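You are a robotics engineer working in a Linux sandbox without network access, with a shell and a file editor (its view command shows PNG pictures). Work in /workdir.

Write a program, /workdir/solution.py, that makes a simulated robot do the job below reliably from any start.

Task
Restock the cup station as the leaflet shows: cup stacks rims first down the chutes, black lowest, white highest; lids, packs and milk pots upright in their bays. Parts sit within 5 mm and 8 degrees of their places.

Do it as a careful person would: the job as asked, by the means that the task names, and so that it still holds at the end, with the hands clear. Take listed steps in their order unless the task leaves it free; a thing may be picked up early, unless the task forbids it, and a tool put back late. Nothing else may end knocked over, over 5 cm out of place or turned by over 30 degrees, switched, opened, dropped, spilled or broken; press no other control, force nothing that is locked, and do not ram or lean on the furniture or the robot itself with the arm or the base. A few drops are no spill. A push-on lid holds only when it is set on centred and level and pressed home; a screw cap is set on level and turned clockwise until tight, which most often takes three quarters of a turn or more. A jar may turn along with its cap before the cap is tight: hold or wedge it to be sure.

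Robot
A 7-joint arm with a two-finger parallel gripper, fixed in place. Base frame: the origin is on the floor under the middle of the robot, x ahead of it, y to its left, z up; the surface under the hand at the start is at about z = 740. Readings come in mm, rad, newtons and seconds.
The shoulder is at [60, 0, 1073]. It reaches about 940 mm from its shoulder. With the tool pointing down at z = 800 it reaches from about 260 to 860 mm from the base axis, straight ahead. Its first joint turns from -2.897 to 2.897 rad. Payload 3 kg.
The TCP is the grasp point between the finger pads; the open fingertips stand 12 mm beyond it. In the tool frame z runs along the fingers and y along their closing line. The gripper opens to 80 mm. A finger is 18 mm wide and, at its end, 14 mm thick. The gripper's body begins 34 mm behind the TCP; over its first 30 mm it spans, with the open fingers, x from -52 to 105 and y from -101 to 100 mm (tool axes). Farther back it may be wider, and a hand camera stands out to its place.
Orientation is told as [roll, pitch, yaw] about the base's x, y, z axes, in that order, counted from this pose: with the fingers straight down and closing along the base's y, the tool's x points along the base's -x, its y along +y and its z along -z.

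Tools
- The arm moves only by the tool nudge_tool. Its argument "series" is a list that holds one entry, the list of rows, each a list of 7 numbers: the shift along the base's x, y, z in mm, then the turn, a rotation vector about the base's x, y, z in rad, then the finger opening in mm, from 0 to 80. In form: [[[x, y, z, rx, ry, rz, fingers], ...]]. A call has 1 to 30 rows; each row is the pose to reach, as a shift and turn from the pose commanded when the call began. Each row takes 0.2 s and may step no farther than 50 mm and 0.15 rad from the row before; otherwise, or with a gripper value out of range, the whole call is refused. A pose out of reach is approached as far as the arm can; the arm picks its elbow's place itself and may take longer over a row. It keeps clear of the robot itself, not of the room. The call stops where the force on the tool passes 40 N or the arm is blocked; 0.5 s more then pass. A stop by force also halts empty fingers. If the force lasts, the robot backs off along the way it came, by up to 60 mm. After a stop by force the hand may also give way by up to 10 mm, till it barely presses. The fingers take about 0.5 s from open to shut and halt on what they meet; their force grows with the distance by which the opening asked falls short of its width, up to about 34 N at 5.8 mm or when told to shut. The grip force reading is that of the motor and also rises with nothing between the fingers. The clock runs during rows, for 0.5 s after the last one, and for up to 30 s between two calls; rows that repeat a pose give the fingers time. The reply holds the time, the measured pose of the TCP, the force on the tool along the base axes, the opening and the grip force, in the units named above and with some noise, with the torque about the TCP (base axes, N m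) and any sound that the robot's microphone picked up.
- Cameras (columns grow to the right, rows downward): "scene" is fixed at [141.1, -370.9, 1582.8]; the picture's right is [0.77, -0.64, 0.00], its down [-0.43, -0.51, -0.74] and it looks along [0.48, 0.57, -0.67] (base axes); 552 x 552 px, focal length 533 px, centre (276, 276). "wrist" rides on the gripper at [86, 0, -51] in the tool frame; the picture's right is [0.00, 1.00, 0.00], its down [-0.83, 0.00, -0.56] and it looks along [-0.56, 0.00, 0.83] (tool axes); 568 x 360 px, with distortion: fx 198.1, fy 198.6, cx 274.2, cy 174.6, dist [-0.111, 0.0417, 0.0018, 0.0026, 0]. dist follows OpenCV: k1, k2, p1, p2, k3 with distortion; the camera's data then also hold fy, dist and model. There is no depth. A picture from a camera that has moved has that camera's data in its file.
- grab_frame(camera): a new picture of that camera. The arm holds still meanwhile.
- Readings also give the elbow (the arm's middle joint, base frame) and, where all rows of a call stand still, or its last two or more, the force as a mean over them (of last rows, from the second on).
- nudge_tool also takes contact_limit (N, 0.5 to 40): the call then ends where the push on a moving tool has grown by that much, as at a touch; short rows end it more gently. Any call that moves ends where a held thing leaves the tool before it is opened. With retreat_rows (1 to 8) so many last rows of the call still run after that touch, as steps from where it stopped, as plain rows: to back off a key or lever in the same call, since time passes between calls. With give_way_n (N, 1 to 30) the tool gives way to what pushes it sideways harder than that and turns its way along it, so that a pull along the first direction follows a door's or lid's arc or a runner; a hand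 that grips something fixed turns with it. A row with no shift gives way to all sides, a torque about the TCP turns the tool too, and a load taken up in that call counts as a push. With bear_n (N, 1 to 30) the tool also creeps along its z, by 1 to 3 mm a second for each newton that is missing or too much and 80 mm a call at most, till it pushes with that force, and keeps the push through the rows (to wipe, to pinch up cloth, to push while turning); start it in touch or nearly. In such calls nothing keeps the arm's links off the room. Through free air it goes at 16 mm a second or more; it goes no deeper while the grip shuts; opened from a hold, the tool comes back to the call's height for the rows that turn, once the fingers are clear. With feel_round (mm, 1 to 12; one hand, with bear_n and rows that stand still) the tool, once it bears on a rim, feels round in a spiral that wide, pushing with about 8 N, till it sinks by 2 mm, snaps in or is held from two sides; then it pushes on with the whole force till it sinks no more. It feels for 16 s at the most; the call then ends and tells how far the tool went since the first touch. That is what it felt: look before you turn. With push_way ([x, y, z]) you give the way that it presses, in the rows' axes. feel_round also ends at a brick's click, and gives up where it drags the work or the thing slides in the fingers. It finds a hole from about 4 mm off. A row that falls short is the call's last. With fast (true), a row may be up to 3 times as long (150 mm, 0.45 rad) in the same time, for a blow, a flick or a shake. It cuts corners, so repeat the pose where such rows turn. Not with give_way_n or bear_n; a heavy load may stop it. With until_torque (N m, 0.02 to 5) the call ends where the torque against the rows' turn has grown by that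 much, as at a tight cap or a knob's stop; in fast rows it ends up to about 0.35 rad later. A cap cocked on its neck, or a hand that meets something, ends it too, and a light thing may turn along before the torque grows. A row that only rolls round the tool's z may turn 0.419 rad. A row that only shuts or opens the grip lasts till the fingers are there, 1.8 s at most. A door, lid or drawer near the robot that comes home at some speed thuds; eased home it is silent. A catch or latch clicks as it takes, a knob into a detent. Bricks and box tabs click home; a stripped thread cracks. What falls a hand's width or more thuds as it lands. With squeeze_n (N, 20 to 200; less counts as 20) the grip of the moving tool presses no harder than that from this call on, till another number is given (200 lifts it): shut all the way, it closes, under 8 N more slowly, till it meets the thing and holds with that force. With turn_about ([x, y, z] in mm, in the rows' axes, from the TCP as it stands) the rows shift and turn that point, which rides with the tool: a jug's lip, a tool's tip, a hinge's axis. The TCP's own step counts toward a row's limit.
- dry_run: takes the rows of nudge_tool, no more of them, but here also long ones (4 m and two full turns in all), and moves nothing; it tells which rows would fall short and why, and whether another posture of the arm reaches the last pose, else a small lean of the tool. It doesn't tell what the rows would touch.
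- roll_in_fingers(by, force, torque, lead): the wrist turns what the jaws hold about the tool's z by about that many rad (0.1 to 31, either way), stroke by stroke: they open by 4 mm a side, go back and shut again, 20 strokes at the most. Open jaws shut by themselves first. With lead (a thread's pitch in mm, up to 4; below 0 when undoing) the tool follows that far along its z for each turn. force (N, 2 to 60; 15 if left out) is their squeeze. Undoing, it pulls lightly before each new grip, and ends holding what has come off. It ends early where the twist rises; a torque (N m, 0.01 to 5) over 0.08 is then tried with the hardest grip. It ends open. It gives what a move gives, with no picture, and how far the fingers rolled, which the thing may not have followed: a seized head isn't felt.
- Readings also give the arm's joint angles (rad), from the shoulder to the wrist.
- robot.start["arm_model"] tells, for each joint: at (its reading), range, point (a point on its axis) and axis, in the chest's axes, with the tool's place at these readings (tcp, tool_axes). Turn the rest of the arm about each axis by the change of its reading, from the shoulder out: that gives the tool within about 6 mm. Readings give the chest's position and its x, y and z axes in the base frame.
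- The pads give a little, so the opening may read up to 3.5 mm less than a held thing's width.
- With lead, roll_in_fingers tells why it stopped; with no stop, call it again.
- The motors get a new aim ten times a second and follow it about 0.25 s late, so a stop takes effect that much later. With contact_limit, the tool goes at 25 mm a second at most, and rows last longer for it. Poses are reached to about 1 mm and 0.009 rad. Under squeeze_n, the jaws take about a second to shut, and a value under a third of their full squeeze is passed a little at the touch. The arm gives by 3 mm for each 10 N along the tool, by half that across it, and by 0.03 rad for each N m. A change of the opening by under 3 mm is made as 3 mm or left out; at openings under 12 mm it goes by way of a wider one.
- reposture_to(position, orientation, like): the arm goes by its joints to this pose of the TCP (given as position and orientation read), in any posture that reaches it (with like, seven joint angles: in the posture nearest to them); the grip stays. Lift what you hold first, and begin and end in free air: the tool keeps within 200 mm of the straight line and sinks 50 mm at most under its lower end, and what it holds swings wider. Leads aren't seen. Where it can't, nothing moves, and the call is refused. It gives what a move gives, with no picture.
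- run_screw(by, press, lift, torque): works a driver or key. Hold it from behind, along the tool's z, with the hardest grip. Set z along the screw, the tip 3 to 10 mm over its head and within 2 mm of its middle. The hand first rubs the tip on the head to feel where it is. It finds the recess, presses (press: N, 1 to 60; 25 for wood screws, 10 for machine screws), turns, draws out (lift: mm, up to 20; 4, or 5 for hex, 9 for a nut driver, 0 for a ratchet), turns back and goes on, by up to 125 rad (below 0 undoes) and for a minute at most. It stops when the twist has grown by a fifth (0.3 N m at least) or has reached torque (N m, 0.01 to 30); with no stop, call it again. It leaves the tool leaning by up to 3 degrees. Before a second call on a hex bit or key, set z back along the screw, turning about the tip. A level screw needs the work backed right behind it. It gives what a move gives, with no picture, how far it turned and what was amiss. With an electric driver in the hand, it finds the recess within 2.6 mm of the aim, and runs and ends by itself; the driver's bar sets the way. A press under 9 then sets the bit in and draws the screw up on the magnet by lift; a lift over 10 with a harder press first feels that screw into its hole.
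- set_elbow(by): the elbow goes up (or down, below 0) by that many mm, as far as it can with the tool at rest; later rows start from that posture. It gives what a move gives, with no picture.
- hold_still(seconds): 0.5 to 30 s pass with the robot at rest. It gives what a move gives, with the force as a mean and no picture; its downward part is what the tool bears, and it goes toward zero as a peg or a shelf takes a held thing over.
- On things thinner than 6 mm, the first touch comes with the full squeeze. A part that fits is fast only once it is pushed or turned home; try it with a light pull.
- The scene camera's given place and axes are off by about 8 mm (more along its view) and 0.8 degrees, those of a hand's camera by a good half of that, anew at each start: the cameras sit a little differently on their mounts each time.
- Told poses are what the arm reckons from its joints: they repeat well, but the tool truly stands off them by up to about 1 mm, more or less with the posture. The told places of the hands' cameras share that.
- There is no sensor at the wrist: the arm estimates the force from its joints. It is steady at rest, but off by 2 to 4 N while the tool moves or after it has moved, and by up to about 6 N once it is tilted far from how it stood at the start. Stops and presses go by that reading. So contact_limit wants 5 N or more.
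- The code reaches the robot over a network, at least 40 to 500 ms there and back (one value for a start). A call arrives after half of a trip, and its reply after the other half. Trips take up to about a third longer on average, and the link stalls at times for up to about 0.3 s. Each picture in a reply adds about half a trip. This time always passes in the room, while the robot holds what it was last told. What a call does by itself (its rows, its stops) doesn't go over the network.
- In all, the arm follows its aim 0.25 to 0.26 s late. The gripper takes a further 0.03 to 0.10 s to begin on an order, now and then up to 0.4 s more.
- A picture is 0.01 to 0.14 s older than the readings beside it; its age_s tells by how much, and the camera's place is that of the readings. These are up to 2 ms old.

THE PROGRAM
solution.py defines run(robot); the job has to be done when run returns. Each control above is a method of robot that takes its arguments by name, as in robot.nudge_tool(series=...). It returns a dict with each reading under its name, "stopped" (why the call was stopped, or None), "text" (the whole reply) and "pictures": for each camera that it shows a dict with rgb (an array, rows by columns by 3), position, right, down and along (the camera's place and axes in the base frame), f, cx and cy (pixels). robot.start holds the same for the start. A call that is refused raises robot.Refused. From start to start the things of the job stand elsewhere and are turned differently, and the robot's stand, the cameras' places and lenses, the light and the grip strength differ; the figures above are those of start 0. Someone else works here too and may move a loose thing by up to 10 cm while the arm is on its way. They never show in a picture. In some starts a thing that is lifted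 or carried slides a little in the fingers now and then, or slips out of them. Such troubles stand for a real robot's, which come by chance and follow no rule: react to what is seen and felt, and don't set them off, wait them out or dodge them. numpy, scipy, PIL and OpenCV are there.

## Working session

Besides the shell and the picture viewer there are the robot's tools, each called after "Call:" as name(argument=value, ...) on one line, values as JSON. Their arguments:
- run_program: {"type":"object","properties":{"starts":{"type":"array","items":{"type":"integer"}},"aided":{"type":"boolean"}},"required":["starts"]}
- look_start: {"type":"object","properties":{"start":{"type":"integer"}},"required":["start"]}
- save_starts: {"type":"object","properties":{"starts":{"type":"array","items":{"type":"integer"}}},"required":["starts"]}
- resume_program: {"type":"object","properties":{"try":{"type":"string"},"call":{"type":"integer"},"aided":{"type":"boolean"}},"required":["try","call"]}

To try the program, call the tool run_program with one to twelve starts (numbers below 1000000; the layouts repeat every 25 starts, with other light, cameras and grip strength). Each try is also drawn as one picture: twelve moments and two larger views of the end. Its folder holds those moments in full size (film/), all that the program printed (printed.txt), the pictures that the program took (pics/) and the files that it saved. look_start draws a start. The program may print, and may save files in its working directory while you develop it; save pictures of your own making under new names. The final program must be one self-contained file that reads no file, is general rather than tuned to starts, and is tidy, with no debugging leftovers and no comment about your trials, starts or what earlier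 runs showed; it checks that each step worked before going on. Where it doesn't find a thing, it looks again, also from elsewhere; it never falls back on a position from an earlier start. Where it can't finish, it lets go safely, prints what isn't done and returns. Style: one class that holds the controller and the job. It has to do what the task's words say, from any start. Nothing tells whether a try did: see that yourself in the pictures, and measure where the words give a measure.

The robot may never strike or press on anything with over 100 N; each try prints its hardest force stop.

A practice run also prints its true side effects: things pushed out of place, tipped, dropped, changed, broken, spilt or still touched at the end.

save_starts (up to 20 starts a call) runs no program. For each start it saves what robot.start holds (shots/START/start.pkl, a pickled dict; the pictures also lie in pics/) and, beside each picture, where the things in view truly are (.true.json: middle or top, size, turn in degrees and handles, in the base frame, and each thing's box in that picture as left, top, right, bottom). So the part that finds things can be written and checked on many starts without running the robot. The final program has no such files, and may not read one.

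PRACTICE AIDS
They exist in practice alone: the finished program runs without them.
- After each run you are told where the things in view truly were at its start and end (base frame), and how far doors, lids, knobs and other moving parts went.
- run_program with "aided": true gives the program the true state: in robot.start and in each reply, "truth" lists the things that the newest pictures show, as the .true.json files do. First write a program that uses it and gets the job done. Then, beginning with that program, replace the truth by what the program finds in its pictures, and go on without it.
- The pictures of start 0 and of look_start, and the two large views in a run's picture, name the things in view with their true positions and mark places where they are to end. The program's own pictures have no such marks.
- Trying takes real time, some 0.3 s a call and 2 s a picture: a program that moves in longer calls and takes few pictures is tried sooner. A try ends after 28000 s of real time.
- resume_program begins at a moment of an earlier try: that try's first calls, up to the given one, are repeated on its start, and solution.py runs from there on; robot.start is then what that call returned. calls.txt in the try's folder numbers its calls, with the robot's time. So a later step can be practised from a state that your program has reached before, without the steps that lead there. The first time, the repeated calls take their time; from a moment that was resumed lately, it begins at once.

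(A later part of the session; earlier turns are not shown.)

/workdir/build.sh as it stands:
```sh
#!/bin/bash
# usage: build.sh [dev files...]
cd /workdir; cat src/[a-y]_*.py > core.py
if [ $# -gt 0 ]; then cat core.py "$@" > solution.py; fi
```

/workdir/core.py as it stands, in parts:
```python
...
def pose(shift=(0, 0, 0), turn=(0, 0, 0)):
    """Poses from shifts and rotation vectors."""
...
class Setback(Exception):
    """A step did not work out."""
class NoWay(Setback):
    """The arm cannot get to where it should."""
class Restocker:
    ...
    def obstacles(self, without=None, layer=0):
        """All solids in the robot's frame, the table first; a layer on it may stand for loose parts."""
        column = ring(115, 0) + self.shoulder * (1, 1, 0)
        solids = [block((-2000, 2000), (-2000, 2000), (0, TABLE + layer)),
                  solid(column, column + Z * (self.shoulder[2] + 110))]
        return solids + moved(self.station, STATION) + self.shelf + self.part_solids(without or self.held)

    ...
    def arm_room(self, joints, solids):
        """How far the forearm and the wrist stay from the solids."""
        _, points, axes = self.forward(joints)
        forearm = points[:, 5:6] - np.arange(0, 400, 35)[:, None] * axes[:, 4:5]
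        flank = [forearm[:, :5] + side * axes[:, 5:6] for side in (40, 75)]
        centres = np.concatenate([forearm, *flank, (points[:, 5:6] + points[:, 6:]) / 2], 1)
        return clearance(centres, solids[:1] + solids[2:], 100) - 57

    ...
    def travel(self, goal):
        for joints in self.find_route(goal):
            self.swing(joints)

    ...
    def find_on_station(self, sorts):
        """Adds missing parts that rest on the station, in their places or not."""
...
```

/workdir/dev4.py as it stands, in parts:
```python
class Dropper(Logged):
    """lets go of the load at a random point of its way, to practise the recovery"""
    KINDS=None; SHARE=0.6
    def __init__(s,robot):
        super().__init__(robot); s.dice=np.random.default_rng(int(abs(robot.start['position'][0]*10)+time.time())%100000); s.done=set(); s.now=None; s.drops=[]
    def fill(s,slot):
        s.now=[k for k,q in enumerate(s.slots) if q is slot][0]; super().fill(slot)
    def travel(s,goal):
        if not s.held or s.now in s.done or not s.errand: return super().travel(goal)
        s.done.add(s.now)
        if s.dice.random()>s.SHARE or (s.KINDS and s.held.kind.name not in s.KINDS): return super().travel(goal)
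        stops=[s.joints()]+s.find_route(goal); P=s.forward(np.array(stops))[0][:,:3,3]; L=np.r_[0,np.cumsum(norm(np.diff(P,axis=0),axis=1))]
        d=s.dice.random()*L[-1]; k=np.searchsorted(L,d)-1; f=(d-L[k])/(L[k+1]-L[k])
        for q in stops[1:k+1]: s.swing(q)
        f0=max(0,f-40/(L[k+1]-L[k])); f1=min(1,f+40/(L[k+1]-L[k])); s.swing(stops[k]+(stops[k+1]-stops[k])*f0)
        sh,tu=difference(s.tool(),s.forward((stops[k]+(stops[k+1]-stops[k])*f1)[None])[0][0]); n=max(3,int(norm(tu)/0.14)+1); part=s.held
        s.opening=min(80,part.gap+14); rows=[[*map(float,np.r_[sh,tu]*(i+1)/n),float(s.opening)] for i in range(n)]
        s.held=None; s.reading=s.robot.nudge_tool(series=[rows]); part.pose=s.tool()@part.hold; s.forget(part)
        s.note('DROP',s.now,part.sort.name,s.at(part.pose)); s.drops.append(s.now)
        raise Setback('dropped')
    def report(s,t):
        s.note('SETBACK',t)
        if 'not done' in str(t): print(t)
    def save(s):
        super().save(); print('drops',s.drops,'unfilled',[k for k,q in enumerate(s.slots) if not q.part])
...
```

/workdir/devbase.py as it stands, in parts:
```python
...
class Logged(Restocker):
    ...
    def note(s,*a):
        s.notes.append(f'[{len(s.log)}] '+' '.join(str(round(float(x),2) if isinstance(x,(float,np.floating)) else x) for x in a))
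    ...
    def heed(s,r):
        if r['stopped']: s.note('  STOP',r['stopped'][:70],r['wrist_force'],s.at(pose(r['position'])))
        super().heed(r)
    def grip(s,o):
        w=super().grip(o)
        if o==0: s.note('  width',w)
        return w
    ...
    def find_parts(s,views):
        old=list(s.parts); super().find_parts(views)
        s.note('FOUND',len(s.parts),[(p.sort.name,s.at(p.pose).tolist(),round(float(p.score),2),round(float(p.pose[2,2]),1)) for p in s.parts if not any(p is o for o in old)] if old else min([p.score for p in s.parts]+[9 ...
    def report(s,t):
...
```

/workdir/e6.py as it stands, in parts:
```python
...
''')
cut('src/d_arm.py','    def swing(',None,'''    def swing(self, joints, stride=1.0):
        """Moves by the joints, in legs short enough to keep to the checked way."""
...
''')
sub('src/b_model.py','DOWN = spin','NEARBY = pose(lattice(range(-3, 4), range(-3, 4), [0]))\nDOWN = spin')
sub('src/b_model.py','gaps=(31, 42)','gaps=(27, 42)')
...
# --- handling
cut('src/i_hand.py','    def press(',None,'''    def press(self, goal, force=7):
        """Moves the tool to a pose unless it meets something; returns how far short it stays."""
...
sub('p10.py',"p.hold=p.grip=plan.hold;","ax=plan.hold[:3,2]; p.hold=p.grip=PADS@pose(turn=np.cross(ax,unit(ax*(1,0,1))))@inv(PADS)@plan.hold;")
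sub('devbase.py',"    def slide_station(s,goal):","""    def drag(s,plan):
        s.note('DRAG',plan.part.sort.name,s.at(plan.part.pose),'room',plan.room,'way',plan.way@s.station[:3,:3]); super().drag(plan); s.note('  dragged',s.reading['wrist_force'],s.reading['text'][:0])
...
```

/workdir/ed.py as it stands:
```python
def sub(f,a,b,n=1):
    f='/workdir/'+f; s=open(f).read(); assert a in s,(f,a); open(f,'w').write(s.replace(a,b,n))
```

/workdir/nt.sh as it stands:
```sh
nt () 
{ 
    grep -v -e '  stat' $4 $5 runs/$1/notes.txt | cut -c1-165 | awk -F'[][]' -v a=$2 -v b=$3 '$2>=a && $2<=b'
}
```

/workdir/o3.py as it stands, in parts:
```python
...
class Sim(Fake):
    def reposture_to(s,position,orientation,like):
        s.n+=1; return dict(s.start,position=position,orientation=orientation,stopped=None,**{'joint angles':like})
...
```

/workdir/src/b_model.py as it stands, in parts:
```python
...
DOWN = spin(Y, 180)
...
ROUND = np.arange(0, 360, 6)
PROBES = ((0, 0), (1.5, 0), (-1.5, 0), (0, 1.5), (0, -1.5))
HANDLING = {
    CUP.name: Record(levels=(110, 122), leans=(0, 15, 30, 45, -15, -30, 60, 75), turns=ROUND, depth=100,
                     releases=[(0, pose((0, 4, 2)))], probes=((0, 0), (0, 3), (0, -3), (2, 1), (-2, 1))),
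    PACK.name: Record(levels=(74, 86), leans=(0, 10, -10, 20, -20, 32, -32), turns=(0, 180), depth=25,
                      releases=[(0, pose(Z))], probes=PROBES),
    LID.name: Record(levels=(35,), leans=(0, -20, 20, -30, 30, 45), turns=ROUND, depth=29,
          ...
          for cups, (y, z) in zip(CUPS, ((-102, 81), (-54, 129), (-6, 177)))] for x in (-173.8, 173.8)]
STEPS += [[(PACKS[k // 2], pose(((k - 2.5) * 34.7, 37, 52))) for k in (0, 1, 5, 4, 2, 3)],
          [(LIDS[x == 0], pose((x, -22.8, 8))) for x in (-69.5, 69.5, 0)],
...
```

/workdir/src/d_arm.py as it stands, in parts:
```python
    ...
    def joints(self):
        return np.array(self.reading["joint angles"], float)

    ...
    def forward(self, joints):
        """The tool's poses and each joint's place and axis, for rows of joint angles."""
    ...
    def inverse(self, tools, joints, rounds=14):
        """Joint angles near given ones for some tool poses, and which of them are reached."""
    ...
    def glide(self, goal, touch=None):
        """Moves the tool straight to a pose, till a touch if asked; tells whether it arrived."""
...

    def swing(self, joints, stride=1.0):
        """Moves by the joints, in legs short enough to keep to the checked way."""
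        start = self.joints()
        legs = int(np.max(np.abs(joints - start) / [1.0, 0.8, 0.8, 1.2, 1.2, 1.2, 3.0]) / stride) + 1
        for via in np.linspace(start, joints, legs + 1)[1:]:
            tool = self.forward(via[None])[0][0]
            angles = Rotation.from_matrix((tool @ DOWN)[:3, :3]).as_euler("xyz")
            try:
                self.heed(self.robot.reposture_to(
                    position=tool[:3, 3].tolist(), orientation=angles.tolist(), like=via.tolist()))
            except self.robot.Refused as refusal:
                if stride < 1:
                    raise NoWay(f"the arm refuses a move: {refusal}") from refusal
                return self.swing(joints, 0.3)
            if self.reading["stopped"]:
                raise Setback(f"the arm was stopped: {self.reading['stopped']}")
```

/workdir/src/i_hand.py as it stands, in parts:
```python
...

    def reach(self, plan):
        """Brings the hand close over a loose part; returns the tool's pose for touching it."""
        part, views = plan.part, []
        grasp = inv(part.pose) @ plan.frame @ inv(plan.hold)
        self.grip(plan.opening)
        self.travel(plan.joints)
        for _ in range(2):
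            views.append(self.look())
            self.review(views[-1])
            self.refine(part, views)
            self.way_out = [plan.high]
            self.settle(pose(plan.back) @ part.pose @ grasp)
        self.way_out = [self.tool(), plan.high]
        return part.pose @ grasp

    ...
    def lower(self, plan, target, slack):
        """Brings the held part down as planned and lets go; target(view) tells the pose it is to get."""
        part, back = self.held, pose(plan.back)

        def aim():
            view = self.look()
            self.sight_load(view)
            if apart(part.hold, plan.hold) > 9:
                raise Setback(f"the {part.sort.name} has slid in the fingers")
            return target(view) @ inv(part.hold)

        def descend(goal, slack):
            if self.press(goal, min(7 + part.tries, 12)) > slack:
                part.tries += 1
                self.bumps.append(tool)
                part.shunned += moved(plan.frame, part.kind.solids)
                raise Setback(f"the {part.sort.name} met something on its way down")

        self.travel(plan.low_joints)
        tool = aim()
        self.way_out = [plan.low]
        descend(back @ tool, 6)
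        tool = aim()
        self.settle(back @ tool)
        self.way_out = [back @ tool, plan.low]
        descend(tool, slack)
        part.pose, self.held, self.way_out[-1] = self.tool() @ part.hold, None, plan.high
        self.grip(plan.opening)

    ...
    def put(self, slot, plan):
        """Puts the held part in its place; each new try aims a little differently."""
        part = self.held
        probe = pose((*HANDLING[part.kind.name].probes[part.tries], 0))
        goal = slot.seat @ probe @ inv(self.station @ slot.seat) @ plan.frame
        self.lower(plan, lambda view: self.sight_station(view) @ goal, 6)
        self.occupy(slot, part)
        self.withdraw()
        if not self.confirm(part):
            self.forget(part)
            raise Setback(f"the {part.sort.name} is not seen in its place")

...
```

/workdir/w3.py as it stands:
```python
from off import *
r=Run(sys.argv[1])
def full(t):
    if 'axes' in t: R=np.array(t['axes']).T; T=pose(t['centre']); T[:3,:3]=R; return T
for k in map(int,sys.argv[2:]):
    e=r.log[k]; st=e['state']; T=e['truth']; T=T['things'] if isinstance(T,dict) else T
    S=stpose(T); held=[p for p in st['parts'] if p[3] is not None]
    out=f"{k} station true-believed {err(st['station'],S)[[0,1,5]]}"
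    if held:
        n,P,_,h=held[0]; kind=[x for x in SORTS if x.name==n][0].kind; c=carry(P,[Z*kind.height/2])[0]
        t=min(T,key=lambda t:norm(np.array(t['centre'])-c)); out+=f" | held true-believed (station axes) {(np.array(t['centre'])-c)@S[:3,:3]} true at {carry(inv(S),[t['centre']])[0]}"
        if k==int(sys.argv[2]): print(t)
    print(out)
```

```bash
cd /workdir; python - <<'E'
from ed import sub
s=open('src/d_arm.py').read()
a=s.index('    def swing'); 
new='''    def swing(self, joints, stride=1.0):
        """Moves by the joints, in legs short enough to keep to the checked way.

        If the arm refuses a leg, shorter ones are tried, and at last a straight move of the tool.
        """
        start = self.joints()
        legs = int(np.max(np.abs(joints - start) / [1.0, 0.8, 0.8, 1.2, 1.2, 1.2, 3.0]) / stride) + 1
        for via in np.linspace(start, joints, legs + 1)[1:]:
            tool = self.forward(via[None])[0][0]
            angles = Rotation.from_matrix((tool @ DOWN)[:3, :3]).as_euler("xyz")
            try:
                self.heed(self.robot.reposture_to(
                    position=tool[:3, 3].tolist(), orientation=angles.tolist(), like=via.tolist()))
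            except self.robot.Refused as refusal:
                if stride == 1:
                    return self.swing(joints, 0.2)
                posture, reached = self.inverse(tool[None], self.joints())
                if not (reached[0] and self.arm_room(posture, self.obstacles())[0] > 8 and self.glide(tool)):
                    raise NoWay(f"the arm refuses a move: {refusal}") from refusal
            if self.reading["stopped"]:
                raise Setback(f"the arm was stopped: {self.reading['stopped']}")
        if np.abs(self.joints() - joints).max() > 0.35:
            raise NoWay("the arm does not take the planned posture")

'''
open('src/d_arm.py','w').write(s[:a]+new)
sub('src/i_hand.py','''    def reach(self, plan):''','''    def set_out(self, plan, joints):
        """Travels to where a plan begins; a plan that the arm cannot get to is avoided from then on."""
        try:
            self.travel(joints)
        except NoWay:
            self.bumps += 3 * [plan.frame @ inv(plan.hold)]
            raise

    def reach(self, plan):''')
sub('src/i_hand.py','        self.travel(plan.joints)\n','        self.set_out(plan, plan.joints)\n')
sub('src/i_hand.py','        self.travel(plan.low_joints)\n','        self.set_out(plan, plan.low_joints)\n')
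sub('devbase.py',"    def grip(s,o):","    def swing(s,q,stride=1.0):\n        if stride<1: s.note('  REFUSED',s.joints(),q)\n        super().swing(q,stride)\n        if np.abs(s.joints()-q).max()>0.1: s.note('  posture off',s.joints(),q)\n    def grip(s,o):")
E
./build.sh devbase.py; . nt.sh; nt 019_start45 122 136 | cut -c1-120; python w3.py 019_start45 124 125 127 129 131 133| tail -n 6 | cut -c1-140; grep '^\[4[12]\]' runs/019_start46/notes.txt | cut -c1-120; grep faint runs/019_start{44,55}/notes.txt | cut -c1-120
```

```text
[122]   width 35.2
[124]   load 1.0 [-0.5  0.1 -0.   0.   0.2 -0. ] 35.2
[124] PUT [11] room 10.2 q [-0.5  0.2  0.   1.9 -0.   1.  -1.2]
[125]   load 0.71 [-0.5  0.2 -0.2 -0.   0.7 -0. ] 35.2
[126]   load 0.75 [-0.5  0.2 -0.1 -0.  -0.2  0. ] 35.2
[126]   STOP stopped in row 6: the force on the tool changed by as much as was aske [0.1, -0.2, 0.7] [ 18.  38. 159.]
[126] SETBACK the sugar pack met something on its way down
[126] PUT [11] room 10.2 q [-0.5  0.2  0.   1.9 -0.   1.  -1.2]
[127]   load 0.76 [-0.5  0.3 -0.1 -0.   0.9 -0. ] 35.2
[128]   load 0.72 [-0.5  0.2 -0.1  0.  -0.1 -0. ] 35.2
[128]   STOP stopped in row 5: the force on the tool changed by as much as was aske [-0.8, -0.5, 0.1] [ 20.  38. 160.]
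[128] SETBACK the sugar pack met something on its way down
[128] PUT [11] room 10.2 q [-0.3  0.2 -0.2  1.9  0.1  1.   1.9]
[129]   load 0.84 [-0.5 -0.  -0.1 -0.   1.1  0. ] 35.2
[130]   load 0.42 [-0.5  0.1 -0.1  0.   0.1  0. ] 35.2
[130]   STOP stopped in row 6: the force on the tool changed by as much as was aske [0.1, -0.2, 2.2] [ 15.  38. 159.]
[130] SETBACK the sugar pack met something on its way down
[130] PUT [11] room 10.2 q [-0.5  0.2 -0.   1.9  0.   1.  -1.2]
[131]   load 0.75 [-0.5 -0.1 -0.2 -0.   1.  -0. ] 35.2
[132]   load 0.76 [-0.5  0.  -0.2  0.  -0.   0. ] 35.2
[132]   STOP stopped in row 6: the force on the tool changed by as much as was aske [-0.7, -0.6, 0.5] [ 18.  39. 160.]
[132] SETBACK the sugar pack met something on its way down
[132] PUT [11] room 10.2 q [-0.3  0.2 -0.2  1.9  0.1  1.   1.9]
[133]   load 0.82 [-0.5 -0.1 -0.2 -0.   1.   0. ] 35.2
[134]   load 0.48 [-0.5 -0.  -0.2  0.   0.1  0. ] 35.2
[135] TAKE black lid stack [350. -22.   0.] room 12.0 level 35.0 skew/lean/roll [  0. -20.   0.] q [-1.1  0.3  0.   2.6 
124 station true-believed [ 0.   -1.03  0.19] | held true-believed (station axes) [0.51 0.28 0.86] true at [ 17.04  38.8  249.  ]
125 station true-believed [ 0.   -1.03  0.19] | held true-believed (station axes) [0.42 0.34 0.74] true at [ 18.45  38.85 141.  ]
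127 station true-believed [ 0.   -1.03  0.19] | held true-believed (station axes) [0.55 0.16 0.45] true at [ 19.87  38.9  140.  ]
129 station true-believed [ 0.   -1.03  0.19] | held true-believed (station axes) [-0.54  0.57  0.05] true at [ 15.63  38.75 139.  ]
131 station true-believed [ 0.   -1.03  0.19] | held true-believed (station axes) [ 0.13 -0.37  0.17] true at [ 17.72  39.53 140.  ]
133 station true-believed [ 0.   -1.03  0.19] | held true-believed (station axes) [-0.31  0.21  0.26] true at [ 17.09  37.39 139.  ]
[41]   load 0.67 [ 0.2 -0.   0.6 -0.  -0.2 -0. ] 41.6
[41]   stat 0.31 [-0.3  0.   0.1 -0.1]
[42]   load 0.7 [ 0.2 -0.   0.6 -0.  -0.1 -0. ] 41.6
[42]   stat 0.0 [-0.   0.3  0.   0. ]
[42] SETBACK the station is not quite where it was
runs/019_start44/notes.txt:[32]   faint milk pot [-476. -161.    0.] 0.19
runs/019_start44/notes.txt:[37]   faint milk pot [-477. -162.    0.] 0.18
runs/019_start44/notes.txt:[48]   faint white cup stack [-377. -112.    0.] 0.32
runs/019_start44/notes.txt:[63]   faint white cup stack [-389.  -16.    0.] 0.36
runs/019_start44/notes.txt:[69]   faint white cup stack [-389.  -16.    0.] 0.4
runs/019_start55/notes.txt:[16]   faint white cup stack [-338.    1.    0.] 0.34
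runs/019_start55/notes.txt:[23]   faint white cup stack [-338.    1.    0.] 0.26
runs/019_start55/notes.txt:[24]   faint white cup stack [-356. -173.    0.] 0.38
runs/019_start55/notes.txt:[27]   faint white cup stack [-338.    2.    0.] 0.38
runs/019_start55/notes.txt:[34]   faint white cup stack [-338.    2.    0.] 0.29
runs/019_start55/notes.txt:[55]   faint white cup stack [-356. -173.    0.] 0.35
runs/019_start55/notes.txt:[56]   faint white cup stack [-356. -174.    0.] 0.36
runs/019_start55/notes.txt:[137]   faint white lid stack [310. -39.   0.] 0.34
runs/019_start55/notes.txt:[138]   faint white lid stack [310. -39.   0.] 0.27
```

```bash
cd /workdir; python - <<'E'
from ed import sub
sub('src/b_model.py','PROBES = ((0, 0), (1.5, 0), (-1.5, 0), (0, 1.5), (0, -1.5))','PROBES = ((0, 0), (1.5, 0), (0, -1.5), (-1.5, 0), (0, 1.5))')
sub('src/b_model.py','pose(((k - 2.5) * 34.7, 37, 52))','pose(((k - 2.5) * 34.5, 36.5, 52))')
sub('src/i_hand.py','''        probe = pose((*HANDLING[part.kind.name].probes[part.tries], 0))
        goal = slot.seat @ probe @ inv''','''        inward, back = HANDLING[part.kind.name].probes[part.tries]
        goal = slot.seat @ pose((-inward if slot.seat[0, 3] > 0 else inward, back, 0)) @ inv''')
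sub('dev4.py','KINDS=None; SHARE=0.6',"KINDS=('pack','lid stack','pot'); SHARE=0.35; CAP=3000")
sub('devbase.py',"        old=list(s.parts); super().find_parts(views)\n","        old=list(s.parts); super().find_parts(views); s.found(old)\n    def find_on_station(s,sorts):\n        old=list(s.parts); s.note('HUNT',[x.name for x in sorts]); v=super().find_on_station(sorts); s.found(old); return v\n    def found(s,old):\n")
E
./build.sh devbase.py dev4.py; python -c "import solution"
```

```text
(no output)
```

Call:
run_program(starts=[52,54,56,59,61], aided=true)

```text
start 52: the program ran to its end; ended at 3062 s after 1720 calls; force stops 1, the hardest at 40 N; side effects: rs milk on the floor; picture: runs/020_start52/film.png
truly, at the start (base frame, mm): cup station middle [506.0, -186.0, 837.0], turned -136.0 degrees; black espresso cup stack middle [726.0, 42.0, 808.0], turned -138.0 degrees; brown espresso cup stack middle [851.0, 53.0, 808.0], turned 21.0 degrees; white espresso cup stack middle [680.0, 188.0, 808.0], turned 122.0 degrees; black espresso cup stack middle [768.0, -78.0, 808.0], turned 135.0 degrees; brown espresso cup stack middle [540.0, 113.0, 808.0], turned -71.0 degrees; white espresso cup stack middle [759.0, 117.0, 808.0], turned -138.0 degrees; black espresso lid stack middle [119.0, -427.0, 763.0], turned 20.0 degrees; white espresso lid stack middle [136.0, -297.0, 763.0], turned -34.0 degrees; black espresso lid stack middle [245.0, -189.0, 763.0], turned 12.0 degrees; stirrer pack middle [399.0, -51.0, 789.0], turned -140.0 degrees; stirrer pack middle [166.0, -564.0, 789.0], turned -173.0 degrees; sugar pack middle [351.0, -491.0, 789.0], turned 126.0 degrees; sugar pack middle [191.0, -363.0, 789.0], turned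 -111.0 degrees; coffee pack middle [468.0, -514.0, 789.0], turned -120.0 degrees; coffee pack middle [439.0, -591.0, 789.0], turned 78.0 degrees
truly, at the end (base frame, mm): cup station middle [506.0, -186.0, 837.0], turned -136.0 degrees; black espresso cup stack middle [343.0, -264.0, 820.0], turned 88.0 degrees; brown espresso cup stack middle [376.0, -298.0, 868.0], turned -129.0 degrees; white espresso cup stack middle [406.0, -335.0, 915.0], turned 51.0 degrees; black espresso cup stack middle [590.0, -25.0, 820.0], turned 35.0 degrees; brown espresso cup stack middle [626.0, -57.0, 868.0], turned -164.0 degrees; white espresso cup stack middle [659.0, -91.0, 915.0], turned -110.0 degrees; black espresso lid stack middle [543.0, -121.0, 771.0], turned 32.0 degrees; white espresso lid stack middle [492.0, -170.0, 771.0], turned -171.0 degrees; black espresso lid stack middle [442.0, -221.0, 771.0], turned -70.0 degrees; stirrer pack middle [570.0, -177.0, 841.0], turned 44.0 degrees; stirrer pack middle [596.0, -153.0, 841.0], turned -136.0 degrees; sugar pack middle [545.0, -202.0, 841.0], turned -136.0 degrees; sugar pack middle [520.0, -226.0, 841.0], turned -136.0 degrees; coffee pack middle [470.0, -273.0, 841.0], turned 44.0 degrees; coffee pack middle [496.0, -249.0, 841.0], turned 44.0 degrees
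not done: milk pot
drops [7, 9, 10, 11] unfilled [18]
filled 18 2525 3061.6

start 54: the program ran to its end; ended at 1830 s after 1182 calls; force stops 0; side effects: none; picture: runs/020_start54/film.png
truly, at the start (base frame, mm): cup station middle [588.0, 260.0, 837.0], turned -90.0 degrees; black espresso cup stack middle [607.0, 525.0, 808.0], turned -68.0 degrees; brown espresso cup stack middle [666.0, 678.0, 808.0], turned -91.0 degrees; white espresso cup stack middle [461.0, 633.0, 808.0], turned 158.0 degrees; black espresso cup stack middle [693.0, 554.0, 808.0], turned 172.0 degrees; brown espresso cup stack middle [517.0, 532.0, 808.0], turned -83.0 degrees; white espresso cup stack middle [565.0, 627.0, 808.0], turned -119.0 degrees; black espresso lid stack middle [497.0, -143.0, 763.0], turned 104.0 degrees; white espresso lid stack middle [407.0, 136.0, 763.0], turned -80.0 degrees; black espresso lid stack middle [414.0, 35.0, 763.0], turned -123.0 degrees; stirrer pack middle [435.0, 311.0, 789.0], turned 108.0 degrees; stirrer pack middle [752.0, -122.0, 789.0], turned -25.0 degrees; sugar pack middle [736.0, 73.0, 789.0], turned 173.0 degrees; sugar pack middle [604.0, -148.0, 789.0], turned 55.0 degrees; coffee pack middle [653.0, -50.0, 789.0], turned 63.0 degrees; coffee pack middle [722.0, 13.0, 789.0], turned -71.0 degrees
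truly, at the end (base frame, mm): cup station middle [588.0, 261.0, 837.0], turned -90.0 degrees; black espresso cup stack middle [530.0, 435.0, 820.0], turned 137.0 degrees; brown espresso cup stack middle [577.0, 87.0, 868.0], turned 43.0 degrees; white espresso cup stack middle [625.0, 437.0, 915.0], turned -166.0 degrees; black espresso cup stack middle [530.0, 85.0, 820.0], turned 19.0 degrees; brown espresso cup stack middle [577.0, 433.0, 868.0], turned 164.0 degrees; white espresso cup stack middle [625.0, 90.0, 915.0], turned -82.0 degrees; black espresso lid stack middle [568.0, 190.0, 771.0], turned 34.0 degrees; white espresso lid stack middle [564.0, 260.0, 771.0], turned 9.0 degrees; black espresso lid stack middle [567.0, 333.0, 771.0], turned 177.0 degrees; stirrer pack middle [625.0, 314.0, 841.0], turned -90.0 degrees; stirrer pack middle [625.0, 348.0, 841.0], turned -90.0 degrees; sugar pack middle [626.0, 244.0, 841.0], turned -90.0 degrees; sugar pack middle [627.0, 279.0, 841.0], turned 90.0 degrees; coffee pack middle [625.0, 209.0, 841.0], turned -90.0 degrees; coffee pack middle [626.0, 175.0, 841.0], turned -90.0 degrees
not done: black lid stack
drops [6, 8, 9, 12] unfilled [13]
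filled 18 1488 1830.0

start 56: the program ran to its end; ended at 2859 s after 1301 calls; force stops 0; side effects: none; picture: runs/020_start56/film.png
truly, at the start (base frame, mm): cup station middle [441.0, 371.0, 837.0], turned -45.0 degrees; black espresso cup stack middle [344.0, 645.0, 808.0], turned -28.0 degrees; brown espresso cup stack middle [265.0, 699.0, 808.0], turned -61.0 degrees; white espresso cup stack middle [95.0, 610.0, 808.0], turned -60.0 degrees; black espresso cup stack middle [428.0, 802.0, 808.0], turned 21.0 degrees; brown espresso cup stack middle [260.0, 575.0, 808.0], turned 122.0 degrees; white espresso cup stack middle [180.0, 665.0, 808.0], turned -55.0 degrees; black espresso lid stack middle [643.0, 127.0, 763.0], turned -40.0 degrees; white espresso lid stack middle [601.0, -33.0, 763.0], turned -89.0 degrees; black espresso lid stack middle [526.0, 46.0, 763.0], turned -51.0 degrees; stirrer pack middle [734.0, -21.0, 789.0], turned 128.0 degrees; stirrer pack middle [799.0, 173.0, 789.0], turned 143.0 degrees; sugar pack middle [811.0, 377.0, 789.0], turned 141.0 degrees; sugar pack middle [860.0, 332.0, 789.0], turned -6.0 degrees; coffee pack middle [703.0, 321.0, 789.0], turned -176.0 degrees; coffee pack middle [544.0, 486.0, 789.0], turned 53.0 degrees
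truly, at the end (base frame, mm): cup station middle [441.0, 371.0, 837.0], turned -45.0 degrees; black espresso cup stack middle [278.0, 452.0, 820.0], turned -70.0 degrees; brown espresso cup stack middle [559.0, 239.0, 868.0], turned -37.0 degrees; white espresso cup stack middle [344.0, 521.0, 915.0], turned -152.0 degrees; black espresso cup stack middle [524.0, 207.0, 821.0], turned -130.0 degrees; brown espresso cup stack middle [312.0, 486.0, 868.0], turned 64.0 degrees; white espresso cup stack middle [591.0, 274.0, 915.0], turned -142.0 degrees; black espresso lid stack middle [643.0, 127.0, 763.0], turned -40.0 degrees; white espresso lid stack middle [601.0, -33.0, 763.0], turned -89.0 degrees; black espresso lid stack middle [526.0, 46.0, 763.0], turned -51.0 degrees; stirrer pack middle [485.0, 477.0, 792.0], turned 134.0 degrees; stirrer pack middle [406.0, 456.0, 841.0], turned 135.0 degrees; sugar pack middle [767.0, 213.0, 789.0], turned 146.0 degrees; sugar pack middle [455.0, 410.0, 841.0], turned -45.0 degrees; coffee pack middle [504.0, 361.0, 841.0], turned 135.0 degrees; coffee pack middle [528.0, 336.0, 841.0], turned -45.0 degrees
ERR RuntimeError('time cap')
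drops [6, 9, 10] unfilled [7, 11, 12, 13, 14, 15, 16, 17, 18]
filled 10 3009 2859.1

start 59: the program ran to its end; ended at 3867 s after 2255 calls; force stops 0; side effects: none; picture: runs/020_start59/film.png
truly, at the start (base frame, mm): cup station middle [474.0, 150.0, 837.0], turned -90.0 degrees; black espresso cup stack middle [554.0, 420.0, 808.0], turned -118.0 degrees; brown espresso cup stack middle [567.0, 521.0, 808.0], turned -82.0 degrees; white espresso cup stack middle [293.0, 424.0, 808.0], turned -95.0 degrees; black espresso cup stack middle [686.0, 458.0, 808.0], turned 35.0 degrees; brown espresso cup stack middle [429.0, 438.0, 808.0], turned -92.0 degrees; white espresso cup stack middle [474.0, 557.0, 808.0], turned -95.0 degrees; black espresso lid stack middle [346.0, -241.0, 763.0], turned 174.0 degrees; white espresso lid stack middle [478.0, -145.0, 763.0], turned -62.0 degrees; black espresso lid stack middle [319.0, -132.0, 763.0], turned -113.0 degrees; stirrer pack middle [732.0, -225.0, 789.0], turned 77.0 degrees; stirrer pack middle [274.0, -254.0, 789.0], turned -90.0 degrees; sugar pack middle [556.0, -230.0, 789.0], turned -13.0 degrees; sugar pack middle [626.0, 6.0, 789.0], turned -77.0 degrees; coffee pack middle [663.0, -173.0, 789.0], turned 50.0 degrees; coffee pack middle [623.0, -359.0, 789.0], turned 150.0 degrees
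truly, at the end (base frame, mm): cup station middle [473.0, 151.0, 837.0], turned -90.0 degrees; black espresso cup stack middle [418.0, 326.0, 821.0], turned -142.0 degrees; brown espresso cup stack middle [462.0, -22.0, 868.0], turned -73.0 degrees; white espresso cup stack middle [512.0, 322.0, 915.0], turned 97.0 degrees; black espresso cup stack middle [415.0, -25.0, 820.0], turned -114.0 degrees; brown espresso cup stack middle [465.0, 322.0, 868.0], turned 164.0 degrees; white espresso cup stack middle [509.0, -21.0, 915.0], turned 136.0 degrees; black espresso lid stack middle [453.0, 149.0, 771.0], turned -64.0 degrees; white espresso lid stack middle [464.0, -291.0, 763.0], turned 178.0 degrees; black espresso lid stack middle [454.0, 222.0, 771.0], turned -88.0 degrees; stirrer pack middle [512.0, 237.0, 841.0], turned 90.0 degrees; stirrer pack middle [512.0, 203.0, 841.0], turned -90.0 degrees; sugar pack middle [511.0, 168.0, 841.0], turned 90.0 degrees; sugar pack middle [512.0, 133.0, 841.0], turned -91.0 degrees; coffee pack middle [511.0, 63.0, 841.0], turned -91.0 degrees; coffee pack middle [510.0, 99.0, 841.0], turned -91.0 degrees
ERR RuntimeError('time cap')
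drops [8, 11, 12, 16, 18] unfilled [13, 14, 18]
filled 16 3030 3866.7

start 61: the program ran to its end; ended at 2314 s after 1511 calls; force stops 0; side effects: none; picture: runs/020_start61/film.png
truly, at the start (base frame, mm): cup station middle [506.0, 369.0, 837.0], turned -44.0 degrees; black espresso cup stack middle [342.0, 577.0, 808.0], turned -38.0 degrees; brown espresso cup stack middle [353.0, 788.0, 808.0], turned 138.0 degrees; white espresso cup stack middle [161.0, 526.0, 808.0], turned -36.0 degrees; black espresso cup stack middle [394.0, 671.0, 808.0], turned -71.0 degrees; brown espresso cup stack middle [257.0, 496.0, 808.0], turned -33.0 degrees; white espresso cup stack middle [205.0, 629.0, 808.0], turned -58.0 degrees; black espresso lid stack middle [829.0, 74.0, 763.0], turned 120.0 degrees; white espresso lid stack middle [540.0, 88.0, 763.0], turned 36.0 degrees; black espresso lid stack middle [617.0, -15.0, 763.0], turned -127.0 degrees; stirrer pack middle [900.0, 302.0, 789.0], turned -28.0 degrees; stirrer pack middle [776.0, 165.0, 789.0], turned -55.0 degrees; sugar pack middle [794.0, 266.0, 789.0], turned 31.0 degrees; sugar pack middle [782.0, -14.0, 789.0], turned -5.0 degrees; coffee pack middle [737.0, 97.0, 789.0], turned 8.0 degrees; coffee pack middle [680.0, 48.0, 789.0], turned -45.0 degrees
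truly, at the end (base frame, mm): cup station middle [506.0, 369.0, 837.0], turned -44.0 degrees; black espresso cup stack middle [340.0, 448.0, 820.0], turned -90.0 degrees; brown espresso cup stack middle [624.0, 241.0, 868.0], turned -52.0 degrees; white espresso cup stack middle [659.0, 273.0, 915.0], turned 2.0 degrees; black espresso cup stack middle [593.0, 206.0, 820.0], turned -146.0 degrees; brown espresso cup stack middle [375.0, 481.0, 868.0], turned -108.0 degrees; white espresso cup stack middle [406.0, 516.0, 916.0], turned -60.0 degrees; black espresso lid stack middle [542.0, 304.0, 771.0], turned 56.0 degrees; white espresso lid stack middle [491.0, 354.0, 771.0], turned -50.0 degrees; black espresso lid stack middle [446.0, 408.0, 778.0], turned -45.0 degrees; stirrer pack middle [495.0, 432.0, 841.0], turned 136.0 degrees; stirrer pack middle [468.0, 455.0, 841.0], turned -44.0 degrees; sugar pack middle [544.0, 384.0, 841.0], turned -44.0 degrees; sugar pack middle [520.0, 409.0, 841.0], turned -44.0 degrees; coffee pack middle [570.0, 360.0, 841.0], turned -44.0 degrees; coffee pack middle [594.0, 336.0, 841.0], turned -44.0 degrees
not done: black lid stack
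drops [6, 7, 8, 11, 12] unfilled [12]
filled 18 1960 2313.8
```

```bash
cd /workdir; cat > dn.sh <<'E'
#!/bin/bash
# dn.sh run a b : condensed notes
grep -v -e '  stat' -e '  load' -e unseen -e faint -e '  width' -e 'FOUND [0-9]* \[\]' /workdir/runs/$1/notes.txt | awk -F'[][]' -v a=$2 -v b=$3 '$2>=a && $2<=b' | sed -e 's/ q \[.*//' -e 's/stopped in row [0-9]*: the force on the tool changed by as much as was aske\?/touch/' -e 's/skew.lean.roll/slr/' -e 's/  */ /g' -e 's/\.0\([],]\)/\1/g' -e 's/ stack//g' -e 's/SETBACK/!/' | cut -c1-120 | uniq
E
chmod +x dn.sh; ./dn.sh 020_start54 100 400 | awk '/DROP 12/{f=1} f' | head -40; echo; ./dn.sh 020_start61 100 400 | awk '/DROP 12/{f=1} f' | head -24
```

```text
[202] DROP 12 black lid [ 162. -175. 130.]
[202] ! dropped
[205] FOUND 19 [('black lid', [394, -192, 30], 0.82, 0.0)]
[205] TAKE black lid [ 225. -175. 0.] room 12.0 level 35.0 slr [ 0. -20. 0.]
[209] PUT [12] room 6.84
[209] posture off [ 0.4 0. 0.2 2.6 0.8 0.4 -1.6] [ 0.5 0. 0. 2.6 0.8 0.4 -1.6]
[209] posture off [ 0.6 0.4 0.1 2.4 0.4 -0.2 -0.2] [ 0.6 0.4 -0.1 2.4 0.1 -0.2 0.1]
[213] posture off [ 0.4 0. -0.1 2.3 0.5 0.9 1.2] [0.3 0. 0. 2.3 0.5 0.9 1.2]
[214] TAKE black lid [ 394. -192. 30.] room 7.68 level 35.0 slr [ 0. -30. 0.]
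[215] ! the black lid is not seen where it was
[218] FOUND 19 [('black lid', [412, -186, 0], 0.55, 1.0)]
[218] TAKE black lid [ 412. -186. 0.] room 12.0 level 35.0 slr [ 0. 30. 0.]
[218] posture off [-0.4 0. 0.1 2.7 -0.9 0.7 -0.7] [-0.3 0. -0. 2.7 -0.9 0.7 -0.7]
[222] PUT [13] room 7.83
[222] posture off [ 0.4 0. 0.1 2.7 -1.5 0.4 -0.9] [ 0.5 0. -0. 2.7 -1.5 0.4 -0.9]
[230] ! the black lid is not seen in its place
[231] posture off [ 0.4 -0.1 -0.1 2.3 0.1 0.9 -1. ] [ 0.3 -0.1 0. 2.3 0.1 0.9 -1. ]
[232] posture off [ 0.3 0.1 -0.2 2.1 0.4 1.1 1.1] [0.1 0.1 0. 2.1 0.4 1.1 1.2]
[234] TAKE white lid [ 125. -183. 0.] room 12.0 level 35.0 slr [ 0. -20. 0.]
[238] PUT [14] room 6.4
[242] TAKE milk pot [-260. -195. 0.] room 12.0 level 23.0 slr [ 0. -15. 0.]
[246] PUT [15] room 7.5
[250] TAKE milk pot [ 45. -171. 0.] room 12.0 level 23.0 slr [ 0. 35. 0.]
[254] PUT [16] room 10.23
[257] TAKE milk pot [-122. -205. 0.] room 12.0 level 23.0 slr [0. 0. 0.]
[261] PUT [17] room 5.5
[264] TAKE milk pot [305. -43. 0.] room 12.0 level 23.0 slr [0. 0. 0.]
[264] posture off [ 0. 0. -0.1 2.4 0. 0.7 -0.9] [-0.1 0. -0. 2.4 0. 0.7 -0.9]
[268] PUT [18] room 5.5
[268] posture off [ 0.1 -0.1 0.1 2.8 0. 0.4 -0.6] [ 0.2 -0.1 0. 2.8 0. 0.4 -0.6]
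[277] posture off [ 0.3 0.1 -0.1 2.1 0.4 1.1 1.2] [0.1 0.1 0. 2.1 0.4 1.1 1.2]
[282] ! not done: black lid

[185] DROP 12 black lid [-71. -31. 107.]
[185] ! dropped
[191] posture off [ 0.8 0.1 0.1 2.2 -0.4 1. -0.9] [ 0.9 0.1 -0. 2.2 -0.4 1. -0.9]
[194] HUNT ['black lid']
[201] FOUND 19 [('black lid', [-74, 6, -4], 0.37, -0.5)]
[201] TAKE black lid [438. 10. 0.] room 12.0 level 35.0 slr [ 0. -20. 0.]
[205] PUT [12] room 10.69
[207] STOP touch [-0.5, 0.2, 2.4] [-62. -32. 112.]
[207] ! the black lid met something on its way down
[207] PUT [12] room 10.78
[209] STOP touch [-1.4, 0.5, 4.5] [-60. -31. 111.]
[209] ! the black lid met something on its way down
[209] PUT [12] room 9.7
[211] STOP touch [0.6, 2.2, 2] [-62. -33. 111.]
[211] ! the black lid met something on its way down
[211] PUT [12] room 10.78
[213] STOP touch [0, 0.7, 3.6] [-64. -32. 110.]
[213] ! the black lid met something on its way down
[213] PUT [12] room 10.78
[215] STOP touch [-0.2, 1.5, 1.5] [-62. -31. 110.]
[215] ! the black lid met something on its way down
[215] SET DOWN
[215] ! the arm does not take the planned posture
[215] SET DOWN
```

```bash
cd /workdir; ls; wc -l src/*.py; cat build.sh; cat dn.sh; cat nt.sh
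```

```text
base.py
build.sh
cal.pkl
cal2.pkl
cal5.npy
cal6.npy
col.py
core.py
dev1.py
dev2.py
dev3.py
dev4.py
devbase.py
dn.sh
e1.py
e2.py
e3.py
e4.py
e5.py
e6.py
ed.py
ex1.py
ex2.py
ex3.py
ex4.py
exlib.py
g0.py
kin.py
lf.py
m1.py
mont.py
nt.sh
o1.py
o10.py
o11.py
o12.py
o13.py
o14.py
o15.py
o16.py
o17.py
o2.py
o3.py
o4.py
o5.py
o6.py
o7.py
o8.py
o9.py
off.py
p1.py
p10.py
p11.py
p12.py
p2.py
p3.py
p4.py
p5.py
p6.py
p7.py
p8.py
p9.py
par.sh
pics
q1.py
q10.py
q11.py
q12.py
q2.py
q3.py
q4.py
q5.py
q6.py
q7.py
q8.py
q9.py
r1.py
r2.py
r3.py
r4.py
r5.py
r6.py
r7.py
r8.py
runp1.sh
runs
s1.py
s10.py
s2.py
s3.py
s4.py
s5.py
s6.py
s7.py
s8.py
s9.py
shots
solution.py
src
src_old1
src_old2
start0
t1.py
t2.py
t3.py
t4.py
t5.py
t6.py
t7.py
t8.py
tb.py
tl.py
v
w1.py
w10.py
w11.py
w12.py
w2.py
w3.py
w4.py
w5.py
w6.py
w7.py
w8.py
w9.py
z1.py
z2.py
z3.py
z3.sh
z4.py
z5.py
z6.py
   177 src/a_head.py
   169 src/b_model.py
   195 src/c_cam.py
   138 src/d_arm.py
   172 src/e_path.py
   142 src/f_station.py
   254 src/g_parts.py
    77 src/g_rests.py
   261 src/h_plan.py
   201 src/i_hand.py
   200 src/j_job.py
     4 src/z_run.py
  1990 total
#!/bin/bash
# usage: build.sh [dev files...]
cd /workdir; cat src/[a-y]_*.py > core.py
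if [ $# -gt 0 ]; then cat core.py "$@" > solution.py; fi
#!/bin/bash
# dn.sh run a b : condensed notes
grep -v -e '  stat' -e '  load' -e unseen -e faint -e '  width' -e 'FOUND [0-9]* \[\]' /workdir/runs/$1/notes.txt | awk -F'[][]' -v a=$2 -v b=$3 '$2>=a && $2<=b' | sed -e 's/ q \[.*//' -e 's/stopped in row [0-9]*: the force on the tool changed by as much as was aske\?/touch/' -e 's/skew.lean.roll/slr/' -e 's/  */ /g' -e 's/\.0\([],]\)/\1/g' -e 's/ stack//g' -e 's/SETBACK/!/' | cut -c1-120 | uniq
nt () 
{ 
    grep -v -e '  stat' $4 $5 runs/$1/notes.txt | cut -c1-165 | awk -F'[][]' -v a=$2 -v b=$3 '$2>=a && $2<=b'
}
```

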